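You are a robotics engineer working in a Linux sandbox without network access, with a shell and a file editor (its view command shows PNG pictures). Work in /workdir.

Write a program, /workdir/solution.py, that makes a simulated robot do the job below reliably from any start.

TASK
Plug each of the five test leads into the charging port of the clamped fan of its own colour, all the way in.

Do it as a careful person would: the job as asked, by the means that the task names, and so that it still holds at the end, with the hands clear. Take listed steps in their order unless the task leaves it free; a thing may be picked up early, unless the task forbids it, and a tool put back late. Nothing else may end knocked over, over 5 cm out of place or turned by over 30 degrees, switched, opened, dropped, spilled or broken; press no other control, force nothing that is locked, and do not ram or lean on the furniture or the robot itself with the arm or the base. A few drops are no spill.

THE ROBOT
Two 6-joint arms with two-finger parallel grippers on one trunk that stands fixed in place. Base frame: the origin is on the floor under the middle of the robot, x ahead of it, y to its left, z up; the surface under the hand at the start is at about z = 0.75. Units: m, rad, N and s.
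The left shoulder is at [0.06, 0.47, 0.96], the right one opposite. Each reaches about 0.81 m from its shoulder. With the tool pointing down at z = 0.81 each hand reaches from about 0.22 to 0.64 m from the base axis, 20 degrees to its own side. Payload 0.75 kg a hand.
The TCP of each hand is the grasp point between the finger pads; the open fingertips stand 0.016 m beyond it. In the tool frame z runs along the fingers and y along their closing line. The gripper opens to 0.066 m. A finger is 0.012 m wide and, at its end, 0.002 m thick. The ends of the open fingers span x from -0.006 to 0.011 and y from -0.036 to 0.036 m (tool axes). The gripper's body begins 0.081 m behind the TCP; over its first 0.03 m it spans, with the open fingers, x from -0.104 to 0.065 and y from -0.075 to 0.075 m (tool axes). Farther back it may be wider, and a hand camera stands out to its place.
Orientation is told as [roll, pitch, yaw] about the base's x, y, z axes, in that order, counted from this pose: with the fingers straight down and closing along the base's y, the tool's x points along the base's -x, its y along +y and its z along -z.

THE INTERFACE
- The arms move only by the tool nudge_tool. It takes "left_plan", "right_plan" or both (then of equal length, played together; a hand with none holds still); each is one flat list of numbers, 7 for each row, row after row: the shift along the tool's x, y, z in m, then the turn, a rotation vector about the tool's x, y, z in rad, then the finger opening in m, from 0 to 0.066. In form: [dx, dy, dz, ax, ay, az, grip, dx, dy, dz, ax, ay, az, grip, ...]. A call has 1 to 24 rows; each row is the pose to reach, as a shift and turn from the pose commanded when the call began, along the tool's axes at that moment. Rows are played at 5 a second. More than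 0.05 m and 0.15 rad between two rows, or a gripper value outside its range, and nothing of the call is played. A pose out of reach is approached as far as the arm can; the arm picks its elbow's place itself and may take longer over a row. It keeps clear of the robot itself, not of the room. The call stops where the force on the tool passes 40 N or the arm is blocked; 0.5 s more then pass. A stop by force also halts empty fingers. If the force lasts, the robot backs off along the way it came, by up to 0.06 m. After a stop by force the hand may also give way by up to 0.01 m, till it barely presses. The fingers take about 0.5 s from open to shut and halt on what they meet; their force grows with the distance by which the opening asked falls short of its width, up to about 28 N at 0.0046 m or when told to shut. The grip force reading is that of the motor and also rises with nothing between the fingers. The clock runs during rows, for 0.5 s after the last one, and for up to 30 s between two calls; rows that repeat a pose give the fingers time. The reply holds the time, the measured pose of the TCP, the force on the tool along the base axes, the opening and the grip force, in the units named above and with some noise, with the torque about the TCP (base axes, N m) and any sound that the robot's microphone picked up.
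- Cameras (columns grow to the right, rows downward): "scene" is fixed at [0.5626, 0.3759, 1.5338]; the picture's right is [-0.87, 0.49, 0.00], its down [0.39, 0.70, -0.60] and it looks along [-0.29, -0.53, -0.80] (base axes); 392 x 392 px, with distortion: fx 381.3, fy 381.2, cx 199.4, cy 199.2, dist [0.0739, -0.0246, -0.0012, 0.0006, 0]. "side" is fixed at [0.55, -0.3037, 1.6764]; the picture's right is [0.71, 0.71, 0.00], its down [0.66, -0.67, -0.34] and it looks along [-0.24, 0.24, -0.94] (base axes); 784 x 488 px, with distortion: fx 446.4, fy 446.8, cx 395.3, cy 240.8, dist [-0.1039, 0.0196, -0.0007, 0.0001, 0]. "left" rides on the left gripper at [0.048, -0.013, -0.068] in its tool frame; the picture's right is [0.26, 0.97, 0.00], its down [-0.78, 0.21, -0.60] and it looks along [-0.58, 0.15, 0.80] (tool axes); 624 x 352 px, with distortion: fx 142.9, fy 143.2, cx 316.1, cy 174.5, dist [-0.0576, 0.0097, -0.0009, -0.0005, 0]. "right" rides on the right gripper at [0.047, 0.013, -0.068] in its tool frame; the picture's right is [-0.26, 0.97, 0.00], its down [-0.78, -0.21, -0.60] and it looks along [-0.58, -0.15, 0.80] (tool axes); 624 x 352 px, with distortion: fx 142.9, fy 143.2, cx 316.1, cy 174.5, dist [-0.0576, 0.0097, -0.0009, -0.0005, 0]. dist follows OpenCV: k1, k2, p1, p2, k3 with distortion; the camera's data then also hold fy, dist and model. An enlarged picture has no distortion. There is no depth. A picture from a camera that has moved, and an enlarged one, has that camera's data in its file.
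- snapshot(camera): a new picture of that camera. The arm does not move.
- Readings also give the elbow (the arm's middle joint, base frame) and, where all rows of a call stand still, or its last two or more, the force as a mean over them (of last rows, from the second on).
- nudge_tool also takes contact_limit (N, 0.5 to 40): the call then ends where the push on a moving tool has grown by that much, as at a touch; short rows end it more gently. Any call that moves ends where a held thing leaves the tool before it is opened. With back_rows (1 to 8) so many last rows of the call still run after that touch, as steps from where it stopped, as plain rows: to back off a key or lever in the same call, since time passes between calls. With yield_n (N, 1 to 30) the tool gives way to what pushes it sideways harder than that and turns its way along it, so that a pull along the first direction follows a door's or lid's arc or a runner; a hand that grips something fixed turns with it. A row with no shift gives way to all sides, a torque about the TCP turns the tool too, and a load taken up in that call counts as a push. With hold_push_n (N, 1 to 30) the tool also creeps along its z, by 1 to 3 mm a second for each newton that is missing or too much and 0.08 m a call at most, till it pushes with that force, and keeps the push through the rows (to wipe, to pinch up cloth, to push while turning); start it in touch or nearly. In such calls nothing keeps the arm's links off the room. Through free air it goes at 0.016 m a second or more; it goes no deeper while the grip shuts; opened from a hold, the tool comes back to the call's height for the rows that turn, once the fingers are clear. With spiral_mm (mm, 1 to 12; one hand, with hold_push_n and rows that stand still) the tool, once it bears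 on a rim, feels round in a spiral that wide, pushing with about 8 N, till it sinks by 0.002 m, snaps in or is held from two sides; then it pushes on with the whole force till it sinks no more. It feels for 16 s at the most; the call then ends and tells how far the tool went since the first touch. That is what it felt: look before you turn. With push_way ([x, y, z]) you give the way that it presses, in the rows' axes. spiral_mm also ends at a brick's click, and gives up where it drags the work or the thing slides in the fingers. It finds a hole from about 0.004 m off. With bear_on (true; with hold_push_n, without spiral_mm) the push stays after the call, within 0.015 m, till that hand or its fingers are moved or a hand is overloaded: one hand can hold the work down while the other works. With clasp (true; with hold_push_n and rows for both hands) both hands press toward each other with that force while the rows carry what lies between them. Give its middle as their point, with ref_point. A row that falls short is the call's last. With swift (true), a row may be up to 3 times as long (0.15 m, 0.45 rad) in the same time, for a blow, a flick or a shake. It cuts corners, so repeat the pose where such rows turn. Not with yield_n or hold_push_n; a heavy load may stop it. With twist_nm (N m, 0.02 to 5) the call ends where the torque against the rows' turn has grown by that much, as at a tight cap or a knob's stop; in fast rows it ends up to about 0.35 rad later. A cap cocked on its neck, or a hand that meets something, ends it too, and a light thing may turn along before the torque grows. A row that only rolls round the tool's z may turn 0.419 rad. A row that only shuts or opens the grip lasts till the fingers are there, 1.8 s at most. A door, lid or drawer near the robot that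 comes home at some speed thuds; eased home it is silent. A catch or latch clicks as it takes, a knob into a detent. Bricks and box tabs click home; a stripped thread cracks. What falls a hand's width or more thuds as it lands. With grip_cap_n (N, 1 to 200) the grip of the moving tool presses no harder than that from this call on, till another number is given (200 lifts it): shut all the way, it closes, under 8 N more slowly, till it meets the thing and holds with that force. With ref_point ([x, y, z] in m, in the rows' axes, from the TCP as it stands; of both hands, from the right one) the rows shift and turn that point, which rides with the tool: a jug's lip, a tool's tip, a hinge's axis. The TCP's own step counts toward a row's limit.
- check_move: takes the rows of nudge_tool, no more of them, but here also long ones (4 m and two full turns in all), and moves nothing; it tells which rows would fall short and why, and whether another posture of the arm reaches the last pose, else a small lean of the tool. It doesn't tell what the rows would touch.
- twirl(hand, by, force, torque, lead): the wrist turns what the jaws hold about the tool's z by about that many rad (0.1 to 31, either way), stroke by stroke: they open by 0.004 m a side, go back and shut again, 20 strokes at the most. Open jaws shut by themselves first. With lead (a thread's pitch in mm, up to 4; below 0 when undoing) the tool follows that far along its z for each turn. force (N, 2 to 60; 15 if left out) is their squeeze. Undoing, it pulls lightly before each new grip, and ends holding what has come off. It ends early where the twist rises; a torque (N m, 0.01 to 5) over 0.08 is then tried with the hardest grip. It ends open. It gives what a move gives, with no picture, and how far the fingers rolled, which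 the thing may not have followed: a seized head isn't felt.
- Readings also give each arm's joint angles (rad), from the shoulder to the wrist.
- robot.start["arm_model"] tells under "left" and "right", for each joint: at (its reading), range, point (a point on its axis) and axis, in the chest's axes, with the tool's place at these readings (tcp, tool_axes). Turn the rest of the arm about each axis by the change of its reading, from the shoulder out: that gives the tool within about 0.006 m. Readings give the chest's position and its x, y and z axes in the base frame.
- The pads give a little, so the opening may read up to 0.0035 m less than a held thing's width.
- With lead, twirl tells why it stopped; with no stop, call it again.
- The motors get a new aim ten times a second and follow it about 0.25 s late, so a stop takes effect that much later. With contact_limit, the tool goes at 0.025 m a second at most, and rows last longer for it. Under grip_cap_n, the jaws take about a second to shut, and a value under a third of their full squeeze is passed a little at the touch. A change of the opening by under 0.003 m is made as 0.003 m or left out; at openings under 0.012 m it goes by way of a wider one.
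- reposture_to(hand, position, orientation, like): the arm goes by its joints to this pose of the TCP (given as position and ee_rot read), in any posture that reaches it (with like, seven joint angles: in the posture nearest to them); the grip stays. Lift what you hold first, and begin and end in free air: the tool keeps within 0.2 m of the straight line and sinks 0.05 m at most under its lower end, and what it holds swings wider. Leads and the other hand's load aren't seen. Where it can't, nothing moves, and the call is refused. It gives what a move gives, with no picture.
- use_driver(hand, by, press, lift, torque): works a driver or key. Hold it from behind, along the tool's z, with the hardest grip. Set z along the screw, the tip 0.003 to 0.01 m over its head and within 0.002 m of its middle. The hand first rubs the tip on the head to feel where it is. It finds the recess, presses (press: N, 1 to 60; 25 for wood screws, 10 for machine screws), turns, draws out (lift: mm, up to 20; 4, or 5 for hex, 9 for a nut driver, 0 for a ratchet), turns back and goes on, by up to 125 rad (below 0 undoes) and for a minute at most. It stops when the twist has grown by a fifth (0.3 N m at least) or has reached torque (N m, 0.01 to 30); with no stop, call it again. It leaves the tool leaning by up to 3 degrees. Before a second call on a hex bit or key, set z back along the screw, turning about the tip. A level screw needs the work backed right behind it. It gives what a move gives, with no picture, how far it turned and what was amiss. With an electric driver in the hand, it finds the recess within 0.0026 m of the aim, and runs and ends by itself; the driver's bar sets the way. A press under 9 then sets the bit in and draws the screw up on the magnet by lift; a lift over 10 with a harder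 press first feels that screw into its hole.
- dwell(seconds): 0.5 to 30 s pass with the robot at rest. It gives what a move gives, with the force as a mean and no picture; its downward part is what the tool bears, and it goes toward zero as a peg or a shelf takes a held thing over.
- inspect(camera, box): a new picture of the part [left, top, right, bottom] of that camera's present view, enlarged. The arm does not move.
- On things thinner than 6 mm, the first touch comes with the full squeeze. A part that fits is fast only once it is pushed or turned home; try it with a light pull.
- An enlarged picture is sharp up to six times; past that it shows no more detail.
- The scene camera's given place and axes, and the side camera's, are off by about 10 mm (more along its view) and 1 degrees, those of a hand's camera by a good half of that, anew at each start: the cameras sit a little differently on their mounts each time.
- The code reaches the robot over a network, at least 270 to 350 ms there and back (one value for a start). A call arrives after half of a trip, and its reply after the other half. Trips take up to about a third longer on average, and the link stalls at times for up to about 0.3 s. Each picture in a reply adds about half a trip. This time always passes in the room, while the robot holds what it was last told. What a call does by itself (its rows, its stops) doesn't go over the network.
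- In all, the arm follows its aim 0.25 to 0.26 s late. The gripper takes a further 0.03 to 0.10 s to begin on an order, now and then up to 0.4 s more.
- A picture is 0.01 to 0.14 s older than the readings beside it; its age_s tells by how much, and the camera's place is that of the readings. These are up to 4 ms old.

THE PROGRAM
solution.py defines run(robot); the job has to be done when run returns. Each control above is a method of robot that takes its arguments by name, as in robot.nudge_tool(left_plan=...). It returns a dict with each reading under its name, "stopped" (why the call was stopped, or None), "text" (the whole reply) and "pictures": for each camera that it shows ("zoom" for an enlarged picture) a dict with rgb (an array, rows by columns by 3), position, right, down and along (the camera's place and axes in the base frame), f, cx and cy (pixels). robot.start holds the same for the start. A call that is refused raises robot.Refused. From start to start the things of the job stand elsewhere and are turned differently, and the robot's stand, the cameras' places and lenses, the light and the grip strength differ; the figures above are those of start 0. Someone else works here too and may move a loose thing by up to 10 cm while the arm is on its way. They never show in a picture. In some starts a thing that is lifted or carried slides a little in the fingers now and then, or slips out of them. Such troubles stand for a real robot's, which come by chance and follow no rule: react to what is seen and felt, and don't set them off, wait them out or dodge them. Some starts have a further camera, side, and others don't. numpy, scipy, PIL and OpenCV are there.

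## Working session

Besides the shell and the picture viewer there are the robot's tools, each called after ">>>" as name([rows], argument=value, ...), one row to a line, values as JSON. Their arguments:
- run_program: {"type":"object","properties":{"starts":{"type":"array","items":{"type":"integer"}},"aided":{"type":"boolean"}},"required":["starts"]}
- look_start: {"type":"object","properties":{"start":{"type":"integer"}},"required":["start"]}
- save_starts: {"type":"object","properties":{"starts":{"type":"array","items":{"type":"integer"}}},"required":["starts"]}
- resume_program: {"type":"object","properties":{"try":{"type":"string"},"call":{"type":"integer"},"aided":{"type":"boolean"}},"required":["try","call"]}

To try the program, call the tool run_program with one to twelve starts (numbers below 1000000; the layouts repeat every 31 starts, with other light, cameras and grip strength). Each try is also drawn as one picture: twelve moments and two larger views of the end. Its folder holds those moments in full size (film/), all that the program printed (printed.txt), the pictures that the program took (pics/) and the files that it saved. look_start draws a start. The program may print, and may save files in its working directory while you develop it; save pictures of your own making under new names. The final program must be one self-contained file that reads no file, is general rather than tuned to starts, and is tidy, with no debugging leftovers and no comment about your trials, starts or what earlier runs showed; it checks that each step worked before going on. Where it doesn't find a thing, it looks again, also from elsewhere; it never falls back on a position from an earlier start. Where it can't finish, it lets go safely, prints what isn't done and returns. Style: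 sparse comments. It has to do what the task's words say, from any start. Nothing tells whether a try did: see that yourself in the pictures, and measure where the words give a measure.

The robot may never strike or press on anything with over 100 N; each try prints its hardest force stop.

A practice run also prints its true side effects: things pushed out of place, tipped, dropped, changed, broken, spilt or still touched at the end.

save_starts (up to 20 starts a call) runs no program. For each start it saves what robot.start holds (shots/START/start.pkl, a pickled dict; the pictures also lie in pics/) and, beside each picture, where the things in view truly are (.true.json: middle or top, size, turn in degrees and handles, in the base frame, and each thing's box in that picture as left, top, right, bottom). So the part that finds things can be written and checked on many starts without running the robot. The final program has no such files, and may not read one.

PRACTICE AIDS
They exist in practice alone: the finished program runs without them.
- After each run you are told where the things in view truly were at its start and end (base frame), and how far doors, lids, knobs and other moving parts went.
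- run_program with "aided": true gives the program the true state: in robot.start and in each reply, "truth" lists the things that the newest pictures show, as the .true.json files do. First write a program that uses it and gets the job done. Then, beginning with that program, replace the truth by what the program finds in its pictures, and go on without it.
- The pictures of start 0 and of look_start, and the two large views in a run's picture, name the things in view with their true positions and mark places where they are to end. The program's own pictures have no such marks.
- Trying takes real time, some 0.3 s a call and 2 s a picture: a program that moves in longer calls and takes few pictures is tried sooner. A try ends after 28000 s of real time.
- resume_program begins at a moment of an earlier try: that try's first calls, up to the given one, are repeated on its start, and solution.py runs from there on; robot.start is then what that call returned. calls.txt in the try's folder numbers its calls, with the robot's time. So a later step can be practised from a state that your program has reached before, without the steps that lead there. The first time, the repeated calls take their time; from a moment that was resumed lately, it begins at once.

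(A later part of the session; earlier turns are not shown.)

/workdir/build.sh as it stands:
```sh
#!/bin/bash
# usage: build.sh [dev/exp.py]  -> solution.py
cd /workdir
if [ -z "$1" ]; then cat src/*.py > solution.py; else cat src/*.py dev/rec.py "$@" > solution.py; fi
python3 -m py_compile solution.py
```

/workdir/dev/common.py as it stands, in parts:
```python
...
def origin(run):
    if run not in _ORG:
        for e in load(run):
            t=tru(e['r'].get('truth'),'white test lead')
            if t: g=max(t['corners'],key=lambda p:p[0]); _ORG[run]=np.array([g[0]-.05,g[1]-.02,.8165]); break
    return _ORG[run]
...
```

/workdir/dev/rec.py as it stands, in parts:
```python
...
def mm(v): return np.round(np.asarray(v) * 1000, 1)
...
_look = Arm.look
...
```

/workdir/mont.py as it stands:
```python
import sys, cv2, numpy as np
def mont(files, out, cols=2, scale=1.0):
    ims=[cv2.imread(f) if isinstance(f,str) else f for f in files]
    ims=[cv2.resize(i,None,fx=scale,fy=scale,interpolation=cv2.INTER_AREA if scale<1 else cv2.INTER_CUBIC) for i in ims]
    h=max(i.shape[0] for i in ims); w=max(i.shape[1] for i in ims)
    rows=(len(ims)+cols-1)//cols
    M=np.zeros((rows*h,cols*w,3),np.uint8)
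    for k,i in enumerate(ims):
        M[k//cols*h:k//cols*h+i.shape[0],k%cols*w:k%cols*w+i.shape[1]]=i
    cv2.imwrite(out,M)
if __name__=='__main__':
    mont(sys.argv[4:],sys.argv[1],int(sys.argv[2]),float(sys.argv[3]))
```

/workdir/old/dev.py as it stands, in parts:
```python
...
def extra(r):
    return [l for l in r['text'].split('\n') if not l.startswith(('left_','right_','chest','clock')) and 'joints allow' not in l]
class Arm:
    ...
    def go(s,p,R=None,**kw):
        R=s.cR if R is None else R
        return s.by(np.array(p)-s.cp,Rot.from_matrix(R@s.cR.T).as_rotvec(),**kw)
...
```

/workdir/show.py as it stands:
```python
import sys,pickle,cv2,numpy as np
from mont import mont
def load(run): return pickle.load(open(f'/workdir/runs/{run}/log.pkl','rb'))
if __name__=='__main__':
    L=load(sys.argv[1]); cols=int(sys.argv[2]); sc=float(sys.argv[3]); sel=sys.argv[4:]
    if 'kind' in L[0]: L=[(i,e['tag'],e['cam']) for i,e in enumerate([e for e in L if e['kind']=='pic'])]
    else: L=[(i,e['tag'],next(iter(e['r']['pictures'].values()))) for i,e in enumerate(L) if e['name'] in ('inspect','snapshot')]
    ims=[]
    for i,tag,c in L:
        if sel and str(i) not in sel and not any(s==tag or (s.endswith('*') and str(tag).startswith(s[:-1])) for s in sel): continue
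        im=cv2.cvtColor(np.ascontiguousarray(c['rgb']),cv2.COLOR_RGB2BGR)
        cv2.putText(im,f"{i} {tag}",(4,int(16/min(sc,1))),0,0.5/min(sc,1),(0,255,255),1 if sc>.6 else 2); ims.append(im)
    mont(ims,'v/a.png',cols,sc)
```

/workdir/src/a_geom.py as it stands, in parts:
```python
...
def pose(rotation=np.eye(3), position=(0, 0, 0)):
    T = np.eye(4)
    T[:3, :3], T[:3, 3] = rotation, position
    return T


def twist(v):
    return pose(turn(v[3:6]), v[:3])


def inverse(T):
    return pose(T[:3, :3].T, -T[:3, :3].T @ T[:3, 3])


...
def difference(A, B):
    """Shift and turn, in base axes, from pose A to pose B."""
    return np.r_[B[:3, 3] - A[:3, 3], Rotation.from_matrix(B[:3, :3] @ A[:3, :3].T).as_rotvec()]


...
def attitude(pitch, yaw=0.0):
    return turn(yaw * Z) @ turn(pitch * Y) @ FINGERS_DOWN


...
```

View /workdir/v/a.png

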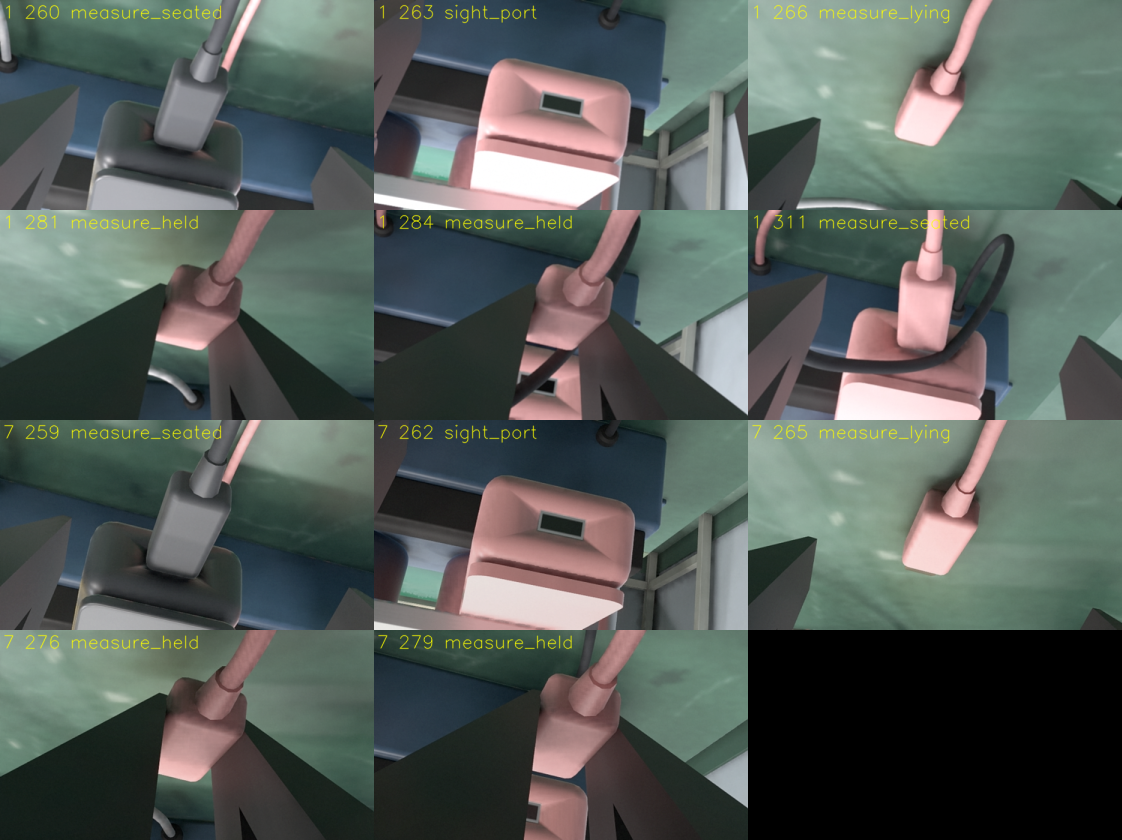

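```bash
cd /workdir && cat dev/replay.py; cat dev/emb.py; sed -n '262,286p' runs/020_start1/calls.txt | cut -c1-140; python3 - <<'P'
from dev.common import *
L=load('020_start1'); print(L[0]['r']['pictures'].keys(), origin('020_start1'))
for i in range(264,286):
    e=L[i]; print(i,e['name'],e['tag'],len(e['kw'].get('left_plan',[]))//7,np.array(e['r']['left_position'])-origin('020_start1'))
print(L[264]['r']['right_position'] if 'right_position' in L[264]['r'] else None)
P
```

```text
"""Replays a run's own solution.py against its logged replies; stores picture contexts in runs/RUN/ctx.pkl."""
import sys,pickle,os
def replay(run):
    d=f'/workdir/runs/{run}'; L=pickle.load(open(d+'/log.pkl','rb')); ns={}
    exec(compile(open(d+'/solution.py').read(),'sol','exec'),ns)
    class End(BaseException): pass
    class Fake:
        Refused=type('Refused',(Exception,),{}); start=L[0]['r']; n=0
        def __getattr__(s,name):
            def call(**kw):
                s.n+=1
                if s.n>=len(L): raise End
                assert L[s.n]['name']==name,(s.n,name); return L[s.n]['r']
            return call
    F=Fake(); C={}; ns['log']=lambda *a,**k:None
    look=ns['Arm'].look
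    def hook(arm,*a,**k):
        v=look(arm,*a,**k); fr=sys._getframe(1); loc={}
        while fr and fr.f_code.co_filename=='sol':
            for key in ('self','plug','colour','index'):
                if key in fr.f_locals: loc.setdefault(key,fr.f_locals[key])
            fr=fr.f_back
        h=loc.pop('self')
        if getattr(h,'survey',None): C[F.n]=dict(camera=h.local(arm.camera(v)),mount=arm.mount,width=v.width,frame=h.survey.frame,held=h.held,side=arm.side,**loc)
        return v
    ns['Arm'].look=hook
    try: ns['main'](F)
    except End: pass
    pickle.dump(C,open(d+'/ctx.pkl','wb'))
for r in sys.argv[1:]: replay(r)
STATE='eJztfHk8Vm3XtrmJUJkKEQlNVGb2aQiZKpKiZB4zDyFCykxlCEUpShSSuWSf5hCRzBqMGTM0IvHtrtP9Pc/ve3M/7uG939/v+779h53Lvva11nmsdaxjratz+1JdNdcjIx3novnDyOWiwyjtja2Jn3JOttE/X6JytjI1iw6jdrKysHSJ/vmrhV206gJxhFGbWBpZ2UVbUoRRK5D+RbreycyZuI7ZztXWwWOXgYm9k9kuW1cbFysjJycjj+gwWgMnMxN7O2cXJ1cTl+go4s6kK6PDVtiZokuiotXI/KMVyI2jA6O1ovnVyNVo/KMt6cOoTV08HMx+voXCXDw6OAj9lTKMXDr64MGDJJNIP9TIXKKNgxWEvParB/OefQfG1G9/2liUCxWcbyjpCc6BZ08Kw2kmlcCBkOqskIJv4Hq+j9ldlXcgmnhbGI2DvZWdi3O05VpLxp9mWK7/30aoUQZEW24KVrgSc4X+rOiDTNBucOYQJ/NbWH0GT9y4+wP4P18v5PQf1SwcB6SXsQJwa+PuN7w0b+DUZ1XdAPHPwLROX616xUswQz9c8JCyDXLUDIA77z6BMha+I9TJrSDIRP+1EmUztFk1c8si5xPY8z5za/+FVmCXTP6Uel0zZCR58hEZTmXkbvb7ZpP98pgER+jeWLiJv4X5lQdChEXGwG9/Wer1H2+OtiSsHgN5a4L4E1a/BXQt+ZdvVhXBd9cPcQqLvYWtxbh3EHH93hqq9fppCqCF58TumqBIyLnj7ZFIOz/oHKnte2R+AiKzLe1tzX5hNpUaFTLbtzGSw7uUuDw4+azF+1YjaLfxotfz3Ag4UVMun2HVCp6tBOG8kYbwbO4eg3sLE4CjNZH8g74f1O67G1/B1QwvsfswPn4cAXQvLzx4p+oHXbwyOZyI+4V1WZLZn58Ev16Wfy3PTzNdA4n4tDc3dzb7dWj4k0wVumHkd9iXwxLMjqfxtLgaAMm9XYdeJ5uAwaQMQdquizDy27TFiTV3Qbve5hjhHL/FFXAyMzL93RWg27iirn/2A3zRWyrFmh0M1nO9LuLRbwV3dyiwj/a2gqsrA6Y21SYAr5kpk5NfJ8C+K/cdDKTuAHPSUQU/1WO5ygdbIX8h80POuXvgcqFbQcnnD3De7Fu/0e2RZa1AGI31komx6H15kOdIzPMxUPGxc8U+0Azcv44K0vCSyb5w+CQQj72BBUYZtv68fUD1+NYV9Aaf0W2p3axMXSyjlUHg8V42s+3NYdTm9k4mv4oISvQxrHtJB30J8m7D4vk9uh2lkZXt765lvGnK9+mpD7Bx1dctffkuYDRNuqXxcitoInNiEZFuA5wLdb2HGGNAyDn+0cvEWm7vjUj68OkuaM2lKNyuUgWNGYN64v1bYYaJxJFmu1TQk6d8feXIBxjnQP9a7c4y15LKwsnKgWC5MCobMzvnnwRKpWNl5kbiT3LzX9hPgXxnqK8jjtdGsshlI1nS3chNfucd168RR6mzLOnjG83QO6hMrQiO/q9vokZv4o987nMAnsuAQ9bbv8a+uQDQ7xpwLm2qScNYFv7mzs+bWcr83nKvqHzPAFUaQaVj4XouwWGgdZFLd46iF3x53Bnyw+wVmFBW2B01NQ4e9j4Kt/WrgVfCW7WwIxVwIdvzY9bhV5ALX8uWTxYCh+Uq85rzeoHfbCvft8/D0JXi+spNN6eWudzOVmd/FVE/14g1jMLq34qJJfuvSgmDAwW6oSH5vxz/yQnUtvaudr9ayX+t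QNHMLvcttxqh/EUL9pHeIci5YeWRAM1euGmMa989tRTg2Pa25tvAONg3qMtFnlMD5SWNROl3VEK21a9cA5v9wbOufbgMQxgI6bgVsI6hD5JfXe3clj0MkjnyXZhCH8Glvf+3FVhDstPZgEQ1+tH8v2ewGrnbgJdNI8z8VOUX2zAENzW93Sfl1guDPtivZi5OBb52Z9fd/zAO3EyuNcmb18IPqX61BaHlUDaOvJCNNxjI+ykJBqrvh7OWQQ8m2frgaSmHaLf0YUAWPZE/dG15Bv+efccfCw57GTVCY58rgztfDcEyXQGGTpdeWNjac6KkMhXw+N2N2TwxDtIF3T5kHqmFcq907F/6lEMyafVtGy8Hgee8Ff7xWjKQJ7LXpoe5D3Y40SjhmcMgrr36mvnfYN9CwXfgotkIlfZVR043DUG/BwvWme698DjLXLPK21TA67CRXIYIeZaLHOycCrXQQPv5oVOGxPqdonMPOBwEhl2mvelMDsMBn9HnUax9cF/jZ+WzGcOAdW9ndOGNv26fDy1sNTjdCM1sR7ukG4fgq8eYWcKZXmho0N/IEJYKktPurG0g8I2vMRgysquFjYZbOBjOlcMSTwWFRN4gwNH/QupGoSbsuAW4zAn7wi16qRMI+w6403jM3/rr9jWvU2DQs2uEsV9W9Q28GILlwdcKIRF/tzJmsZX+qYCfKdLcmrBvABcxuaVWC23JGsuL88qh711eiRGpYMCbZ3mlp04VXI2tHt3C0Qe71j3iYL4/DCzP3RQ8EPTX7duszGR23LYR2q3NHucg7FOlXBFJ7dELZZ1PKV4JTgVf3zU+DCPs+xHnxN6hUgtDp+rlSnLLYSNDScQJ6WBwPfCurmKQCmirJw/W4OyDZfQ+ZWJpw+C4L+MXbr+/bl+AvEgEn0UjHHCVuZ3zcgimiliPRLsS+K5gkflimgo2jgrh+uPjoLJS00CHwNflfNipT3bl0FIp+2B7WxAwvmMoZHBIB4pQbpj1IfIDF90TQvVwGBhSrtVTSvnr9nnkrz4wTMRfpGHibCXBL3wP+GM5fuLLSD607WAqCCO3KnxCrN8p9uLRcK9a+HG4Ra7hNIGv7bPn4bTBoP7jkIx8x0no9OKbWRVLH1zF+Ww/A5G/DnFj3S4P/7p9xyz1V6cR8dd8WarFjMB3sOHBNj0if7s3jUbqiaWCx/pPe08Q9rm6fNkRElALi+WfGt+0KIdXol8fUJALBlXnqnfq8hrBdV0OfNlEfqjt6VM1IPIjaOdzi+TCv27fHf2Ap++cG+HH2tvcSXVDkIKR5u5lIv4ML7bUTG1NBZ09+YapY+NAImHDSb6YWhg/GBOyxbQcpn5l7HpK2MdnaXYqJMYU3r794uxtgp/pXvUW3yf4uZpV4/vLor9uX+bOPW8emzXCHR3+flQE/+0p/rHdg4i/LMaMcdmLqYC+sqbtMhF/60bCrd8r1cL3Qw9fiyaWQ8OGRwnt74IA/QQGW7IAkBA7VnmOsK+6SEOunrBPNtcsR/hviD/PKwJn3In6ph58I3QPkR83Sw89Xk/Y12gd70SjSeBbE7f+AYFv4Rn/3SMnaqGx1SvWK9fKYVa0l4DAcBCIDeZzSiydxXk9OA5AAl/JoyfACQLfQn0aMvLMvyE/os0sVYj8cO69UHybsC/eeiyhlKhvDC1fYg/qpwK8+KbGK8K+dfb6/cx6tfDOOrES2rhy6HClPe/BUBBQe6os2Ksxin/6ZLT+GGHfEW51PJWwz/CSUrFq1l+378m1mouDxo2wesOeyjIif6UHanu4ifgrYWpb1RuaCjqCKgwnCHy/PRse+Xa0FvY8T9t44Xw55PLWqlAsDgKh28wTIhX3w8ICJlWuTX2wRWH13asPCP4TodQVyv7r9s2Ql1YkuzbCyTXXvm54PgTrMKkZ4NkLD0s+yb+fkQrYrYtpnYn8YM6jby21rIVUA2+lV9wrh5OSDBHS5MFgrWLmF4vrglBu7+GSqM19cEWxs6Vi6jDgWtfJtutviL/Ia8weB481QpHEhRif5iHIdcDS7igRf93K8iJ6Vwh9EMiDuU+Og+GbTbLe8oS+usSo1uBSDseUDA2/zgSCON3UiNQyCbgin2rdXYKfw1REhEcJ/mssk1eaevw38F+Z9d61Jo0wpE340VjLELTy9V/X4NAL43YXcejeTAUy8dsejBD4Kop8ZFulWQutaPXTbgeVwzjBsMpcoWDwvlsx4WExFXyr6mcRvL4PqrMHu0o+GgZDJhe9KG/+dfvkxhqfbrZuhJcMcacmwr6V3juoDe2J+LOWSPwqnQrM7pT5zxL5wd6WaxBO6NPNZ1qdT14ohwzhWmfYngaCForeLtv7svDjzoX6BsY+OMoyPHKeENSWB7aGpv8N/PxA54FPoEsjlGR9ralU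MwS3D8cnjp7rhQ69uw/TJRH41nbmxxHxF7R3ijHcqhaeLEjZL5dE1I+juV2S1cFgh7Jkc5mMNPycoV/fwU3olw8j0lEpw+BWpNGQZ/pft6/hWek3B4JfDpcfGw5sHYLUtII2XHZE/ShTrTmfmgrK3F8/qifWj39ha+1761pI0zmrP0Lk73R2/NeCQ0FAfFMxW2KzPDw/RUV7gWhIvHt35rnnEPlrEVg2n/HX7btskPZjgdAvOB59tJrQ9+8ObKaMcyL0gbX2hJVtKmhtPzoiT8Tf7MkDDe7HayH9wcmkfZeJ+jH+JctRKwgMXJY2qmHYCHkodNszmfqgYXCiXhKhXxiy6a1iY/+6fZoSC2On3BrhmQ/R924T9U1MsvdHAZEfQsM5r1TPpgLWz5nrxQl8W7KbJchsaqH+vdgit9Ry2H7B2j/8eRC4ZhN073z2NhBcNi/kTdjXeYrao4qwr3C2yy73wV+3r5TbxqvAvhHGd2ZtUyH0ffdOoYif+u8W37qu+xqpII/C9KE0ga/q0MnwL8a1cK61MWr6ejms1hSOKwwPAgn1bbTBm3nglTGL91pE/d0va2Pzgai/ltWKFQ5/Az8D+eliPaJ+hG9L355L5C+v0EU6BUeC/3S3u97xSQVFLO2d5ET/xjm6RzBavxbyHT0Xb+xaDk1PPkgaIPgPW40L7ZpWhsfuH+osXtcHHTvGuxsJfuE//qKZ6W+Iv89OmqcMzRuht/mt730EP6+uw2PPEPbJvguXXuGcCjK5v27zIOIv8kxd8zeCXySz3HSkzxD6ajjj2C2ifsSrrzJNNtKAJaKH2X4Q9kmuH466Tdjne80zzL14efaZ/RwukB/5ORmiOeLqdMbM4+dsyNL/9+y214scPHWrEV5OWWla0jMEPXaMz9Ae6YXaJ0y4GeRTAE/k69TvA+NAyj4g9/iTGnia7eCq6i2V0M5sw4J5kz84Rl/yOlEiFIxF1mZOE3nNbLGKW4rgxbQjjkYgcJmDBmoHJyt7p18MRDaj0dL079/lrx/jXkDk1JMOIG840Lil6/HiFPg/zeX++w80qXP/nZX5o8PjIyoRAq3Jk/jn0s441clveO+HKgpeTxYoMKRduUKPG4SE+vXVU4vACn+hee1HQvDRHZPdPlodYDi/7UXEnidwb93TVXHEyrCtT68xND8PXatFQm1cGSCPjsiGfHY++PEl/X7XzRRA2WPu80ODtcAl0rVByWYFOPfdjTVHkwFu6ZyqFqVjAD5PgtMaKsYxgw9qw6rtkziNoce2zn46qPXqWInEbXZQ1/2ld0c/1ZIIkFZmtYn9GSMnKyO7X45+N6ttJgW5/EpOMrKO7nvKcdNC4F37uDbdQDpetGY/7acL1zAGn6MZO388xY/H/TC20nmMeSRieMrHlxjF/gn/Tk1NzC6cKeSQsTW+/dIhYe7dppjDVKRAmWMKRnFVqr9g4Dx+IX6Au1jvHO5r/4zO/i0rlJfgvu2czgxsnARO+0mEYl4LZIMj8UJgvcYB+6p1vpiUS4syu6cJbjN3+8J+ZmdsvcsmeE9QG+fcT1e987kcHqFo8uT0WWcsNitb/EbzIdzTuacw10MPn5dacWg/rzN+PESrjTXbAz9VE139sccFE717ycig3RhfXBbf//McdfwDyd9Vvir9FL5vMVHphwybDnfg5/Z+J28MTcGYx9iZxgUfYTb014dyOp7iggEGo/Xehtj2vc1mAQ6J2B2Du5P6NyLxQdngogHKW7jzw4BtTMXRmO51Vd17N8IwJvOa5FG6FGwq/rsS1/q72Ji6PF+daDqeMScwJfMVYkry53RZ57TwmavbmRMFzmEOI43NbVggVqOjXueu5oQJyDs/2gXsMFCtcbmd2Qm/TnGWszfLFd8ao6zu7SOCuXf7vUmLPY8fzVL0UdU0xLhMThqJvgjAK2eTXFV1zuP/JTAWDy9XKRK+cRLI3/mYbKejjsNY18iKNB3DV3io/Yr44PPv8GYXvWRZ6U4sNOV7T0y5GVaoenGgXi4Q69Fne75zLhS32IHTy7XfwhgTbSbWm+bga2dfudh5ZeCFXy9MpNPn4Yr9ObfGRHHcdm+jQqGhP84RzBigZ38PV+8PYb7m442ZhzhEkx3yxRe2xVs/UInGaSlpLcjvheJ7vNPUwzKM8U4vnTjriypYrtHB+E+4E3bEmed0jbkTViP67baj5EVs53XL8C1sx7ENFSmTLOfdsH0q94vepJzDlsJ75vgRUjwHSCB8HcaQv193Frw4pzqESZWKqNm4vcI2RGW0CZ0ex1c01o9UTQXhL+773AwsMcXZL7/9fHRLIlbv4K09OVKK8968sqsiIQej8Vz5TSQhC6vbO9I/zuWPx2hGpdtfvIStlVddkb/Dk1g/jaNahxsxC/qkFP8Yf7zS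xeRRLIMVtjk877TiyAXsaveq9yoMERgzfwEHub4Fhj+/ZL+STBfLNj01O2ekgz/j9fl+KVQXC2bRtCZrMsNcznfemfFwxtfK390pGueNO3wR8BpbCF4S7+33Fkj5S9uH4vm8LcLXBiJ/Nz+1msiOGMO4TeIoxCrL8B8Puamq83TxO1ve7XB+GIXHbo1OATnhWG3WkLNaTj7WevK5aAZtLWbDPAyk5MsxY1my17Z7Y3DO2wxekyrXsHkX23l/ilRMj8/+dPx8PU4TFp3qPeSKxzHduFJwzAHDS50Oft4bh2Uc2DVAJeSLFSW3fw8854vJ3yHjGSj2xUTA/lMWK2jx+/qKCuLZBnhsR8H2y9f98RFTs8gQP1O8ljnh2ddHF3Er2/tF9oNL+316XobEV5uZUP5KuKN4jl3E954V8peJ79VC8esfWGTFMYdJmQhMSvf8fXFHT8x80AMW6ifhdoo7hsGjWuwN5bZBmoFU7Gb1DedosVf4bV7HS4elkvC1Aly+x2US8AfORpOmKp6Yj/KFQxcd+nGBCsbU/MFgLIjCce8wuIBH//DLfmHjjk/dMWtQehCN+6y4dONyghomwgw/QnYHrO6IqEvSF10stuM15VMdPezaifaJW5v88c8+GyujdN0xTc1z7WucvTBRnnY3kcpQbCm/jcYQP9deQHzFn47yd6QBxfMaH4TvtyrkrwCrs4bs11jMd3A+2VaKA38zdYF1S/MKPDyJ74bAK17MjSmMoee4Bh7bLyS6LV0Wv1Hjs/k6+zlM78steuzjVYx6MuHSDLkw9s6wgTXTzQsvarC9Oy3KiGd9isXoep4U5+NhzRXP9mFTZbX4IZNNWExE6+pLdt+L9Vq3rI+gFMbLZGy2qtz/XNy70blSW+Bj8ZZ7HaN9n8hxbaM7Ognqn4qZuO/Nny1fifWOi872J87ILOV32GdmUj06LYH4uUEM8dVCAsrfdZwonlkOInzbKRZI/rpepVBXvRSDrfl8sS+9RB1TT93xZl+rLVbPNcG+IH4YTy++3vRYSBlvk/qaYVHshdkeoKy18PHDDVQMG07PnsJM6nZm91KGYCyF/njwSLwM/Q3pQQqNVbgTWWtZadEBrC8nq8Hw7WbsuFxOy6OFfVghl3uITBwjlpSukLhheic++bJXKjRcDFuvyw9VmkdkVnU46JXxsmPTe2+r7X+8Hy/cWub0bAosGeeR4Zqk+suxWI/CDRE/v7yC+KpSEOXvzGI8R8pdJOHr+Qn5Gx95eCNWGYP50XPKv/d0xsO2Z8S67TPBpMlfHHeJP4mxblrpdF0yCqPpVW6O2GuImYukBx97qoOX7No1/iz4EMbx+tiRovV7cRoNEc+0PBF8KP/qpvA5cVyzxVfLml0U45XquLMA9+GmJ0IANy6BG6d2iyfdEMTE+LwFrqSK4jODLyrGnXnxjXdKr5WJCeHTjmGCRgcOY+9yjhphXEpLxvnR6QiS3lDcj+rvahFUj+44In7myEB8NbOYv1uEUTx3ZSF8cxb9pWR/mhhuVY9F3mbx2EQZi8U8muWVpInEHpy9ZeihdRkvfnlQfIexP77R2B0XcXLH91+2PSbk9BhfMVaUkDl2FNeGj5puqB3AExprL5lZWOHzhSffvZQ4hRUy/ki0Dz+Mc5ztzjCD6/C15n55FL2CGJel1N2d6w7jp0PfvqWZEMJO+m66F6KvjOeFfIgwNzTH4LUdD7hr9Jf0+9FOUZK+Wncf6Q32m6j+6t1A9ahSH/Gz6irEV9QqKH/TBFE8h21D+D6/g/zlT8uTm5d6gcW4M0+VmkXhQ6p3EnNHjfDr2zvOBw2ZYblM80WTBdaY1abK3EjHCGwkUENcqUwccy3JqqovMMCOuX1b77L6JCb3dDLZTQXg0n3aNo6mI8WShzv0u+0lMWuyr7RSl3jxBZcURvW4w3j5g9V95hcP4im6nSxJz4QwpXLhw++bNPDuor53u7YpLBnnu7u6SXqyZVFfbf6+qDfOovqbtliPzizy85NxxFfBdSh/a2brSfFskI3wTfJA/hrt0uH5ltaAZbP6ac2mnMHfiBpvsZ8OwL3WXnO8a2WCdUS7CXuHRmDmO+gVdeXFscpJzEVI6xgm+4jtvdc+LUx07qan4k5ZnKbqgwv31mkZxdNJqQGhGLb5keOuN2Ubcblyka7juDJOe+P6LBu1Mk7++FZrxdmd2EO+4/1WWcp4Rn/Sj4k66SX9Preonw9MID1pAi+S9JVebx9Jb9wV/9H1s/5+m3Mi1aMLbxA/t337QuKrvj0of+1GbpPiOf1wAgnfT7q+JH9f+pNZiSZRAGGhJmWnM2RwHQ+Nh0XRQcyltEIxIJkVHlnNQyl0xRbXXqn+kLuEG/9eZypnrSmOBUzm2z6rVME17l9RDMBP4KtWSZmY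menjt5KrvuxTOIRnOjJjP0R18CZ28biaRHV8UMaI7VDqPrxWr/jFBQpLbI+2VlGRhOmSeu2WJOoXPrMg/ey7A+nJzqBwkr7SHaYj6Q11yE6qv9NTqB6t3YX4OVYc8VWSpwYpfwtWNJHieSulCQnffcLI34rkSqYDWgtY+24XlfQoF6zJhM6dKpgZOEXIstDNaGJPdEej6tnV8c1zk6qlNKaYRMjGCxskTbFCOqs9z+NtcTUXjpBtRVwYltRcgM8dxUNN+dRmv9nijJrBwgy+2rjavoTrUn4muL9LwfOgHhMssmu9waeNkkvi/VFMkNQflRxC/UIxF9LPxxb15AZnpK8o3JHeiJxB9feiGqpHHov8TGeE+EqKAeXvMC2K53R7chK++pnI36duFysl2G9iIbMpYZRPE/GdJ5TYaY5x45fkUjLsXUXxye88vup7tHCNCkFyhh9kmOudIcFDFcz4KRdJSvFBMnwiJ371LbW9mOjBLunLknK49lv8ppsxLc6y5+qOd54CeO+sZ86g5iGM+3qCafrY0nyOkZGT+sHsA6g/orKlI/ULnpuRftba6kDSk9LTfiR9xR6F9EYO1y5S/X0vx0eqRxnrET/fcS8j8dWw1RlS/oaXoXi+sIjvs5P3SP6y+r8NCXQWBplxXG6HC6PwukFqufgRN4zrM9BddzMAXzXSfCNdXRe7aLMhvS1EH6Ph9DwsLxOIWxmO7/1Ob4wpDV31Ds1wxGT08nYp3/bHAtjZWTW9L2Gi32L4o44H4vdk1KEtj8eSfi+sQ/1vozLqBwuHUH/UyID6hZ4rSD/LVSI92dWM9JWZUQxJb0R3ofqrOIrq0WMnxM95vIivqPK2kPJ35iMgxXOVEcLXMg/567WtsjtP8AzmGG4g5ZW1G+cqXUPbMg7w2UR5t90UCli4/MG53RVbsOIwCY2mBjms/yALvxLtHsyN/SEn4+V1eCalva0s3IY9HJfdNCAijo8M0NccEePDol+2D7HxCy8Z57efNpP6/fTF/jcnFPWDjIv9UQgr6hfekyP9XHk6jqQnW1qQvmI7hPTG1SJUf23KUD3aMYX4+YHYYRJf0RuOkPLXSRLFc7AsDQlfkTDkb8wAw5f93eZYd+bmFDG7bdhL5q1B3DdEsTMrYvqYVuhiuxnztt+23IdPsh6oX1ChwqoFTnJQHT+KCWc18NjvJscH4UfpjIQtOPt5pZqkNXuw6yniIvDNxiXxvr82mTTfCB5C/T4NP+p/D4agflCnDPVHFp9Rv/D0MdLPOd9aSHoypQjpq5bnSG9IuKD6e/ohqkduQadI/BySM0XiK7dplL8sDiieQ3GEr2s68ld9yk6R3coBS6u3zfF8Lo8pnspQi3adLhbckf/Ns/0kdlzghxNrw17sAdnOzoO1IviqIKV2xTRBrGH/8WcnzkjgB5UH38vLbMO286/nKdy4Z0m86/hZSfMcWW0037CjQP3+2DvU/+qroH4wLhn1R/zPUb9QHYv084MmpCc/4UhfcRYhvVE3j+pv2onHpHqkxLKJxM9t3xBfOXK0k/L37S0Uz7NMCN83i/5Or6EAbl+dMboanYOPV+7BedmcQ3LNtPCuSjxSQ2kfVszcaxRykxETyCtm6reTwzr3nLzjn8WNdVoe0Xw2wY2z+Wz5VH1qesm+5FrIGtL8SlUJzXMc/dF8Q2yx30+4g/rfOSrUD7rVo/5oG4b6BTKA9PPQop68wH2UpK9Ep5DeeDOL6m/7oCWpHhkmIX5mUmIi8dUGBZS/sYvxXKmI8BWrRv6KzjzJxk6bYgd164bWK0zJmOzfcemaARd29G5IR/bIScyNMyxAJoALz6sq3uAw91rmoeZcR0YUB7bruc3O+PucS8b5Bn00r8uoQfOrmetonsNQiuYbqUmo39diQ/1vWgfqB5X5UH8kq4/6hcpjSD9/k0Z6ssEM6auEHUhvOOlwkuqvawCqR4XrED8zhSO+6lnM37ztKJ5DFvE9dgz566dP7frc3QLbZCmhoJ6sgG266rt/fO0unP1et19cmgpGRfs2zkXgS3Fh9VD71E45jIL1c79YBljS70MKOaT5pColmtdFm6D51SYDNM+5l4HmG/fUUb8vcgj1v+api/3gYn/0RRP1C5lUSD9X3Ud68rEj0lehT5He2JaN6m8hhuoRvsjPAyyIryb5Uf5mLsazhiLCV2DR3+RGPdFsWSfsegQD9iWKGZt19vQL26SHs5BJ0Hkyq2Mx4myKYoZCOFZKm9zneGBJv0VX95LmsSdr0Xzygz2a190SQPMrBT00zznRiOYbB0RQv+/fjPrfL9tQPwitUX+UudgvaJQi/fxSAunJXi+kr04dRnojqgLVXw9OVI/mF/mZe2EHia+82FD+Oi/Gc+civjKXkb+92inDhR3G2OVk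iZ3kz1dhOgJvn448YMLpD8gzPNCRw0LK1/kI75da0m8QjObPI2/RPFZtcT4ZyI7mdaOL86uz+mie8y0QzTfWZgiQ+v09/aj/vXQW9YO191B/pBaP+oXtkmIk/RxQgPSkBA8k6ataEaQ3fMhR/S28j+rRo2DEzxyLfPWcHeXvsxQUzztdEL5OqchfhpucTXLf7TA+Hq2F9DZ1TJEFhzL57Bh7/2mOluNaS/r9IgLN2+3z0PxZNADNYw280Xyy6xSa15V5ovnVD3E0z8lvQvMN3cV+3zwI9b87LVA/eLQK9UeJa1G/wC2G9HP7LqQnk9mQvrKaQHrDEkf196E8qkdfRBA/G9UgvnJZi/K3f0GcFM9T2xG+NVuQvzl0bc/K4l2xPU7x9fF+O7BTx96Mld+UXbKO+Qmh7xeaTdG8Ha9F8+duOTSPHWdF80mLw2heNySF5lffhdA8h84ZzTf4Fvt9s0rU/57lR/0gWS3qj9RoUb8gu6ifR+RiSXqStR/pK31fpDe2yKL6a2mD6pGXFuJnw0W+ei+G8vfuYjy7bkb4vnJB/m6kzY7gt3DB2ivP8516tX9Jv2UErpC+T+GYQ98vlGugebvhZzR/drVD89h4bjSfTOIWI83r3nGh+ZV4PprnvLuK5hsFBajfL+hF/W9aD+oHK76wkPoj38V+ocBHjaSfe5qQntx6F+mra4JIbxyzQfVXrB7VIwMWxM+XF/kqugLlr99iPL/SQfjuqkL+agprNHPJOi8Z5/+3HyU3zuAl/O7/3///R4/f/Cd9b7zK+ee2RCs7C+ef2xr4LSksT/78jxKn/sOGmGAP2d/OpP8OYrb09aTdRqEOsqTzEQt0vc3B39/20tuusnDTpgG815KGq1q7wRmv/uohuhGwm7R1rwn01ulpNQ+Mg2yniedKYbWwbmV/oTl7Bfy53899TSNM12a3jWPMB1cE6TduMx0Bvq47MnJ7e6BM/NHEBxljy9r2Yunxa6d8/20/y6l/289iuX/prV3VihtsjCiGwPZDVgvcrThgLHSm7p4jl32dxdfn8OY19JtfYTm1uhdY3GKfhXVT6PPVlEHWgKFcsJi6a2C0GtnSS5z5NaRkb7SLLI2O8TPJm2iPkjKYRKa5RC8HVRI6ysGyv52XhSqPHYoCCdOSZaHK9r3H24aiAUSt0d5RldYNtvB/ZxLfMwL0TKXeHQpvAK5+JbTUUwSqaz+wsnjUwHxxoffWNhXwwOE5Vue2MrijY1wkzj4XdMtF8dFGjADWnu11N+/1QAlFZacZ+tF/HNWOFxOnxv0mwefuhRRvvg5wF8jW6uiTyYZOlki8me+BZ6PLuWjF+oAvdbjqyuJvv0KVfOkl/jAq87hHwUl246V7D+WpTP8MqqRtbk+CZX87/ydUSdvj6gxk0TY5t+XlalOrwLZHWANQCFZWuVn2Gqxc3zpf4jMKHAxWvGDTbAIxK0tVmtvHwfe5M/NeZbWwNd2abtfaSpiUKzZdZvoEHo51obVgLALql5+dW/V8FNxXtL5p/+MtDNB79bRvw4d/HNXYazrZbo6TwM9yXWGRRTsYkfmW5BsxByghP9nr3G44Paqvn7VjBMx2xPa2jX35FaoUSy+xwUlL4dE3zrLCYTx5PDvN/zSqAUGyv52Xlas+YbKkj+CyXh6q7RsmUrbLNwC6qU61xCevQcimtQlx50cBAdl9Q+0mkPnFjq21bRycn3Zn8eyshaZXtL6/p6mE5/nKAu4dewJtWvqcAlSKAKMSu08qgSoZXC3NPf0WrsWFrgmy/vOods233LrsMAluJ8buljJpB9Ibi40nwufAbkGuTSkEqu1M5IfOCo+AqKGhLaqjv0T1dxhYPU761AU6F1nTrYk6QSx/noHjA2V/O/8nVEnM+9KthJSr0ueWh2r/pjbjasUGYFVzjy44/zW43t1Kaek3Cp66RLFS6TSBqljDCB4CVYlBpeS54VpoaTl6xJHyX6gG5Q48Onq6CLAqNr6oIlAt7HsW3PrlLZxk/snR/zyqzBQ5R3PsJwHV87V7eAzbgb1R6LNdl+aApRXzXE9eN9R64bHFa/cIyAvkyOT4da5SLr3EF2+8dE+xdZaNWWjqfIP9KVRJl0qHyP52/k+oknKa0wEx8Emj5aE6IeEWIXimAXjd6POd8egGq4MFOZ8rjwCJ1krbfb6vALtCVpxLxTgYOAtdHx97ASnqjL8faSiF190SkngeV0DZGSrx6z4Q9JpuL284OQK2VZH7vcztgZdcHTfRdf/zdXXXyU8KcHYUzFBcNrlxtw1s0wlOGPJeAMxPGCJWx7+BnIzHnLcx9gE8Orf08dCnP1hXI9hs0qsIVDNbgsU0Gf8UA/8ptTTqgKLgltny1FIQi1/11okGcCrzCX45oBtUM0alQ9GRxcdv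vADe4roqAwXjYF9O4l4bnga4n25nx83aUjjpX6NdmloH94QnGo9rloATwmK3aZVGAEf9ug2HXvzPqSW6DW72G1sJ7X1qRqrt0wtQWfnZNjOJQla1TXh/q9J7qH3ftUdksAMkm60INk+a/oMMnMggEdfH5Sz79Aibc1r6n1JLJEbdGiL723lZqF6wQqgyWC4vV8/ahtJwCzaCGxlte8y9ukFFjjo0FxkBog+wYycevQJRZJWn+7PGwf2Y6a0KRg1QnqHTLpqzDKJnVeRD5lUvm9L0S8DGqD68hchxMkyvb6G2B1INhvF/oPvnOxuq+AtGefwTQLl+O+UzkW7QXGpRnSf0HVz1tco9gXXCKeD9+WHbINCIWb9aXevzH1RLInc04rQcnGXzKaPqhwz+FAOT0BReRFX4P6NKurWvPVJXOstkYO2qlsgu3waQKe9t0OXYDT7kXnRfrz4CaM5fVQi1eQWUGGqMa0rHAZfhRLpg+At4JsH4zsPiUvg2KtBf7xXBwIdOBzyZhWDHQjCkPjUC6Eubta887IFdIT/MvvX/87maeidB9A3FGJBwF1d4rNUGbowKun+5tgDWXvn0OgR/A7mUyRrffOsF0ndMdo7O/FEGxtfP+i34O8t+uPrEMzflv6BK2rxBoXOY9KCFZZLxphDZ387LS1ubxRLrtDyAL7Y8gl5MzYCtU1zw4Zpu0E/3SGlD/TCw1TmXmW/cAFhGEwSvbhoHKg3hUu8bX0Ib7ID/pfxqyEHqbYsh7W2+MFedEkBdkO7WSpC4/A9lT+v+Hhgea7fuQsnyHnvydwLsOKHVvSAwBej58tMjm9+ADaNkHD76C2AyKNyXuqIHvk//yJl2tA90nD99TfLazC8AXq74YVgUPwz/GRlSipI7odSrOrPMRqX+DPvknRbg7m2dNXhrACgqra3Q/twPNn+2IbBpApNc/CwXVo6DA3uPRYdVNkEyV4+mWdVnED08qhg65FFoBGY+Alay4h21SQMgpTrHZq/H4OLf//nUC9ywWsGY8QN4vbdRhj6+B6zBUhMHT8yBcp7HUezsOBRlT4xauWcQ5IwKdEtq/mpU9N9V6hQc/1jOrLxu86VOaxD4V3nePJvYDKrzivRLtfvAN9fuBMa7L8FxqRVTayMGAJO9kt2Ky+9g68OZt5ev90A05MuGpjXRLbndOGDXvC/c3zUMvhY7nNRw7oWz3tZEv/LP5wz/hTaOcf4pEDtcJTbI3gcCv3g27U7+DhYObDUXDX0NlSbS5HY5jAIP75KbHFoL/wwyJESenkbXczssDxmx7XS3Z9Y/g0K24Qzugz0gk9Vfe1vfMHi5pWvG27oRkOW+vHJUaoIQF2E/2IolIRebkcmH7ufgY9bh09fdKiCvgsqJcWUIav1PyED/EVBNbZXV7N4DySK8v0s6/PPIsNOqb1nDMAEO+RoF+mR2gZcpCZ3Ut8lkeb+0nn8r3g39Nqx3a7vfAtiOO2S83zD555Ah5UDDouhvWKboJ3KG5AGr5/KQqX00yxvS+AqoCdebtnx+B2oKOOU2DAyDYq0Y7kuuL0FAp7ruRv5xEDNwbnbsykt4672ChLBHNUyOlCTXuFgM2wvPKyWKlAB5prdzvIQAKeJQbB+t6oGkTrDgfyBnVoYxjQtPgt3X2OJ4e96BQFqO/CGneXBV+4bLVukemM9Me+LiqT7Qe2TBQ1H5V6L/v6HOIAXg/MfqTKGu6/Gtgs3gcWitcOvJbnDHIU6v8+owcJRZ3Zbs8BKoPVa/9oqOkHgjif45fk2wpEF1tXn2MyjJo+p5YfdT+ELqWXGyZynorH55xohA9Czn1bWJB3qhD5ExL4L+eWT2vV7Na7lnEnwztxF6k9INwqj52WpF58FH8xMlOVbdsE892om/rhdgQ6UnGzn/hUxCFdiwjvrpH0DmD4w/SNcFLSKDL7PODDZq744beQXs8hzuphp2g9ryduH2xGFg+PMpktYvQRNDh9tG1nEwnNu0h9GoCW4pqXofqPIM/hxPd256CpMMz4TtuFgKaDeuGvw0NAyy8PNktAq9i4+Z/OeRiXcqezYtNgm+pGjXsdn3AHfd1CQDsXlwcFT4NRV9D+S/7rnyEVMvUDS9caPb5d+Qcbt++nDWRwIZM0I+H1imfP5T/REBEanwsDsvD6J8zjlTav5mwPFWhzdLphskq3Hs+/lMKaX8Tz+a3V+CY7TnlXtox0FzgCOjAZE8cewfxa5XPYOsV5tXWW55CtsFkru0E0vB+/s7u6hmhsFDXpXZAMH/OYgsG9SOc4pMgvQ203PMTj0gjqM8epPIPJAdMUgrVumBN3tGsjZy9YKZwa3e2+L/BdHiQxr/e5KHlDTzjgjJ247LQ+Z5RLcspV4z6DY+qjqs0w2G62ICBK4Mg4QKriwny5eA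l7Xe+AzDOCh5v6mrn60JTguL2Mw9qYZbSa3tU1hYBK72q5aAs084T8R/HwbinXtWp0n2whPy2FBH+j+PTKH2tWwmInkuyvfTfFPuBqxs21dQSc6Dt0J06x7KdsMeydheKoc+wJd8TU+A6k8i80dzhnRdjwO6XsV2ecjUk73o+8DZCLQZWIq2XOwGWdYZrHJ7RoC+beV8tmcTiPONmW9PGwfx/FpUr5kboZ7Pq4YHzqXw9c/HslJVwiqTh3bVR0vBzRS1q957R0Bj4V4Blc4eON/sPswn/M9Pin7w7C+VrBkDM0wXO3XEmgFLbVc1GQ+ZrFQUk7UU+xsY1bA/34u/D9DfM903pv35F8gQtKZt8bsPi0x+z+SzkWEckm03K61Y9Qictz7TM+HXAqI0UiMTb7aA1rt5A3TmWaCATVKo4sMEWMsXeYtmJhKe5ZmO0yArhaJ+74R7Q1rgyK0oq9B+B+C+8GnLe+5xaMxVz/kxZmh5a/aLQPjt2aujQvrH9nW2AFGpviIWhVJInR8/dol3aPHZqx5GbtGWtGE0ziZGNkZO0VHEexRWyt7QSlJ69whGBxD3ct31vwCGSOmr'

def restore(R):
    st=undump(zlib.decompress(base64.b64decode(STATE)))
    for o in st.values():
        if isinstance(o,Arm): o.robot=R; o.take(R.start)
    if 'S' in st: st['S'].arm=st['A']
    return st
262 406.6 s nudge_tool
263 407.0 s inspect
264 409.6 s nudge_tool
265 411.9 s nudge_tool
266 412.4 s inspect
267 414.6 s nudge_tool
268 416.4 s nudge_tool
269 417.8 s nudge_tool
270 419.2 s nudge_tool
271 420.8 s nudge_tool
272 422.4 s nudge_tool
273 423.9 s nudge_tool
274 425.2 s nudge_tool
275 426.5 s nudge_tool
276 427.8 s nudge_tool
277 429.2 s nudge_tool
278 430.8 s nudge_tool
279 432.2 s nudge_tool
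280 434.0 s nudge_tool
281 434.4 s inspect
282 436.4 s nudge_tool
283 438.9 s nudge_tool
284 439.4 s inspect
285 441.4 s nudge_tool
286 442.9 s nudge_tool
dict_keys(['scene', 'right', 'left', 'side']) [ 0.353  -0.05    0.8165]
264 nudge_tool travel 6 [-0.1263  0.0667  0.0663]
265 nudge_tool travel 7 [-0.0818  0.0423 -0.0187]Traceback (most recent call last):
  File "<stdin>", line 4, in <module>
KeyError: 'left_position'
```

```bash
cd /workdir && rm dev/emb.py && python3 - <<'P'
from dev.common import *
L=load('020_start1')
calls=[(i,L[i]['kw']) for i in range(267,284) if L[i]['name']=='nudge_tool']
model={k:L[0]['r'][k] for k in ('arm_model','chest position')}
calls=[(i,{k:[round(x,6) for x in v] for k,v in kw.items()}) for i,kw in calls]
open('dev/e5.py','w').write('CALLS=%r\nMODEL=%r\n'%(calls,model)+'''
def main(R):
    o=np.array([0.353,-0.05,0.8165])
    r=R._r.dwell(seconds=0.5); R.start=dict(r,**MODEL); R.start['pictures']=R._r.snapshot(camera='right')['pictures']
    A=Arm(R,'right'); A.go(pose(attitude(-0.7,1.3),o+[-0.03,-0.14,0.08]),rest=1)
    def shot(t):
        R.tag=t; _look(A,o+[-0.06,0.09,-0.01],3)
    shot('start')
    for i,kw in CALLS:
        rows=np.array(kw['left_plan']).reshape(-1,7)
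        if i<280:
            R.nudge_tool(**kw)
            if i in (267,279): shot(str(i))
            continue
        last=np.eye(4)
        for k in range(0,len(rows),3):
            part=[twist(x[:6]) for x in rows[k:k+3]]
            R.nudge_tool(left_plan=[float(v) for T in part for v in (*difference(np.eye(4),inverse(last)@T),0.0)]); last=part[-1]
            shot(f'{i}.{k}')
''')
print([(i,len(kw['left_plan'])//7) for i,kw in calls])
P
./build.sh dev/e5.py
```

```text
[(267, 2), (268, 4), (269, 3), (270, 2), (271, 3), (272, 3), (273, 3), (274, 2), (275, 2), (276, 2), (277, 2), (278, 3), (279, 2), (280, 4), (282, 24), (283, 8)]
```

>>> resume_program(try="020_start1", call=266, aided=true)

```text
start 1: the program ran to its end; ended at 465 s after 45 calls; force stops 0; side effects: ct plug pink is still touched; picture: runs/021_start1/film.png
truly, at the start (base frame, m): black test lead middle [0.306, 0.114, 0.753]; black plug middle [0.315, 0.078, 0.754], turned -89.0 degrees; pink test lead middle [0.314, 0.054, 0.753]; pink plug middle [0.34, 0.047, 0.754], turned -84.0 degrees; white test lead middle [0.305, -0.041, 0.753]; white plug middle [0.313, -0.068, 0.754], turned -84.0 degrees; blue test lead middle [0.297, -0.122, 0.753]; blue plug middle [0.279, -0.158, 0.754], turned -89.0 degrees; yellow test lead middle [0.313, -0.184, 0.753]; yellow plug middle [0.336, -0.195, 0.754], turned -90.0 degrees
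truly, at the end (base frame, m): black test lead middle [0.324, 0.085, 0.79]; black plug middle [0.341, 0.03, 0.816], turned -90.0 degrees; pink test lead middle [0.347, 0.13, 0.799]; pink plug middle [0.362, 0.213, 0.855], turned -89.0 degrees; white test lead middle [0.32, -0.077, 0.787]; white plug middle [0.341, -0.13, 0.817], turned -90.0 degrees; blue test lead middle [0.321, -0.154, 0.785]; blue plug middle [0.341, -0.21, 0.817], turned -90.0 degrees; yellow test lead middle [0.304, -0.21, 0.753]; yellow plug middle [0.303, -0.27, 0.755], turned -116.0 degrees
```

```bash
cd /workdir && python3 - <<'P'
from dev.common import *
L=load('020_start1'); o=origin('020_start1')
for i in (279,280,282,283):
    e=L[i]; print(i,mm(np.array(e['r']['left_position'])-o),extra(e['r']))
    if i>280: print(mm(np.array(e['kw']['left_plan']).reshape(-1,7)[[0,2,5,-2,-1],:6]))
for e in load('021_start1'):
    if 'left_position' in e['r'] and e['name']=='nudge_tool' and 'left_plan' in e['kw']: print(e['tag'],mm(np.array(e['r']['left_position'])-o),extra(e['r']))
P
python3 show.py 021_start1 4 0.5
```

```text
279 [-63.7  30.1 -46.9] []
280 [-67.5  34.2 -35.6] []
282 [-73.6  30.5 -29.6] ["left hand out of reach, approached as far as the arm can: row 3 (row 3: the arm would meet the robot's body; short by 0.002 m and 0.052 rad)"]
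[[   2.4   -2.5    1.   -56.6   -7.1  -74.4]
 [   7.3   -7.5    2.9 -169.9  -21.4 -223.1]
 [   5.9  -12.7   -3.4 -283.3  -36.1 -371.8]
 [   1.    93.8  -65.4 -283.7  -34.6 -371.3]
 [   1.5  104.   -61.1 -283.8  -34.3 -371.2]]
283 [-56.  146.1   8.4] []
[[  -3.3   17.4   -5.9  -20.6   -1.8  -27.8]
 [  -9.9   52.1  -17.7  -61.9   -5.4  -83.3]
 [ -19.8  104.3  -35.5 -123.9  -10.8 -166.7]
 [ -23.1  121.7  -41.4 -144.5  -12.6 -194.5]
 [ -23.1  121.7  -41.4 -144.5  -12.6 -194.5]]
start [-74.2  34.9 -25.9] []
267 [-74.8  38.4 -31.5] []
267 [-75.4  39.7 -37.2] []
267 [-74.8  37.7 -37.5] []
267 [-72.3  37.4 -40.4] []
267 [-69.8  36.1 -43. ] []
267 [-66.5  34.4 -45.6] []
267 [-65.8  33.1 -46.7] []
267 [-65.5  31.7 -46.8] []
267 [-65.1  30.9 -46.9] []
267 [-64.8  30.  -46.7] []
267 [-64.7  29.8 -46.7] []
267 [-62.8  30.5 -46.9] []
279 [-67.   33.7 -34.5] []
280.0 [-67.1  33.9 -34.4] []
280.3 [-73.3  29.7 -29.4] ["left hand out of reach, approached as far as the arm can: row 3 (row 3: the arm would meet the robot's body; short by 0.002 m and 0.052 rad)"]
282.0 [-73.4  29.4 -29.4] ["left hand out of reach, approached as far as the arm can: row 1 (row 1: the arm would meet the robot's body; short by 0.004 m and 0.087 rad)"]
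282.3 [-73.9  32.9 -13.3] []
282.6 [-74.3  34.4  16.8] []
282.9 [-68.9  58.8  22.9] []
282.12 [-61.   89.7  24.2] []
282.15 [-46.9 117.4  20.4] []
282.18 [-25.6 132.   13.3] []
282.21 [-30.5 172.3  26.3] []
283.0 [ -3.9 236.2  48.9] []
283.3 [ -0.6 254.   53.8] []
```

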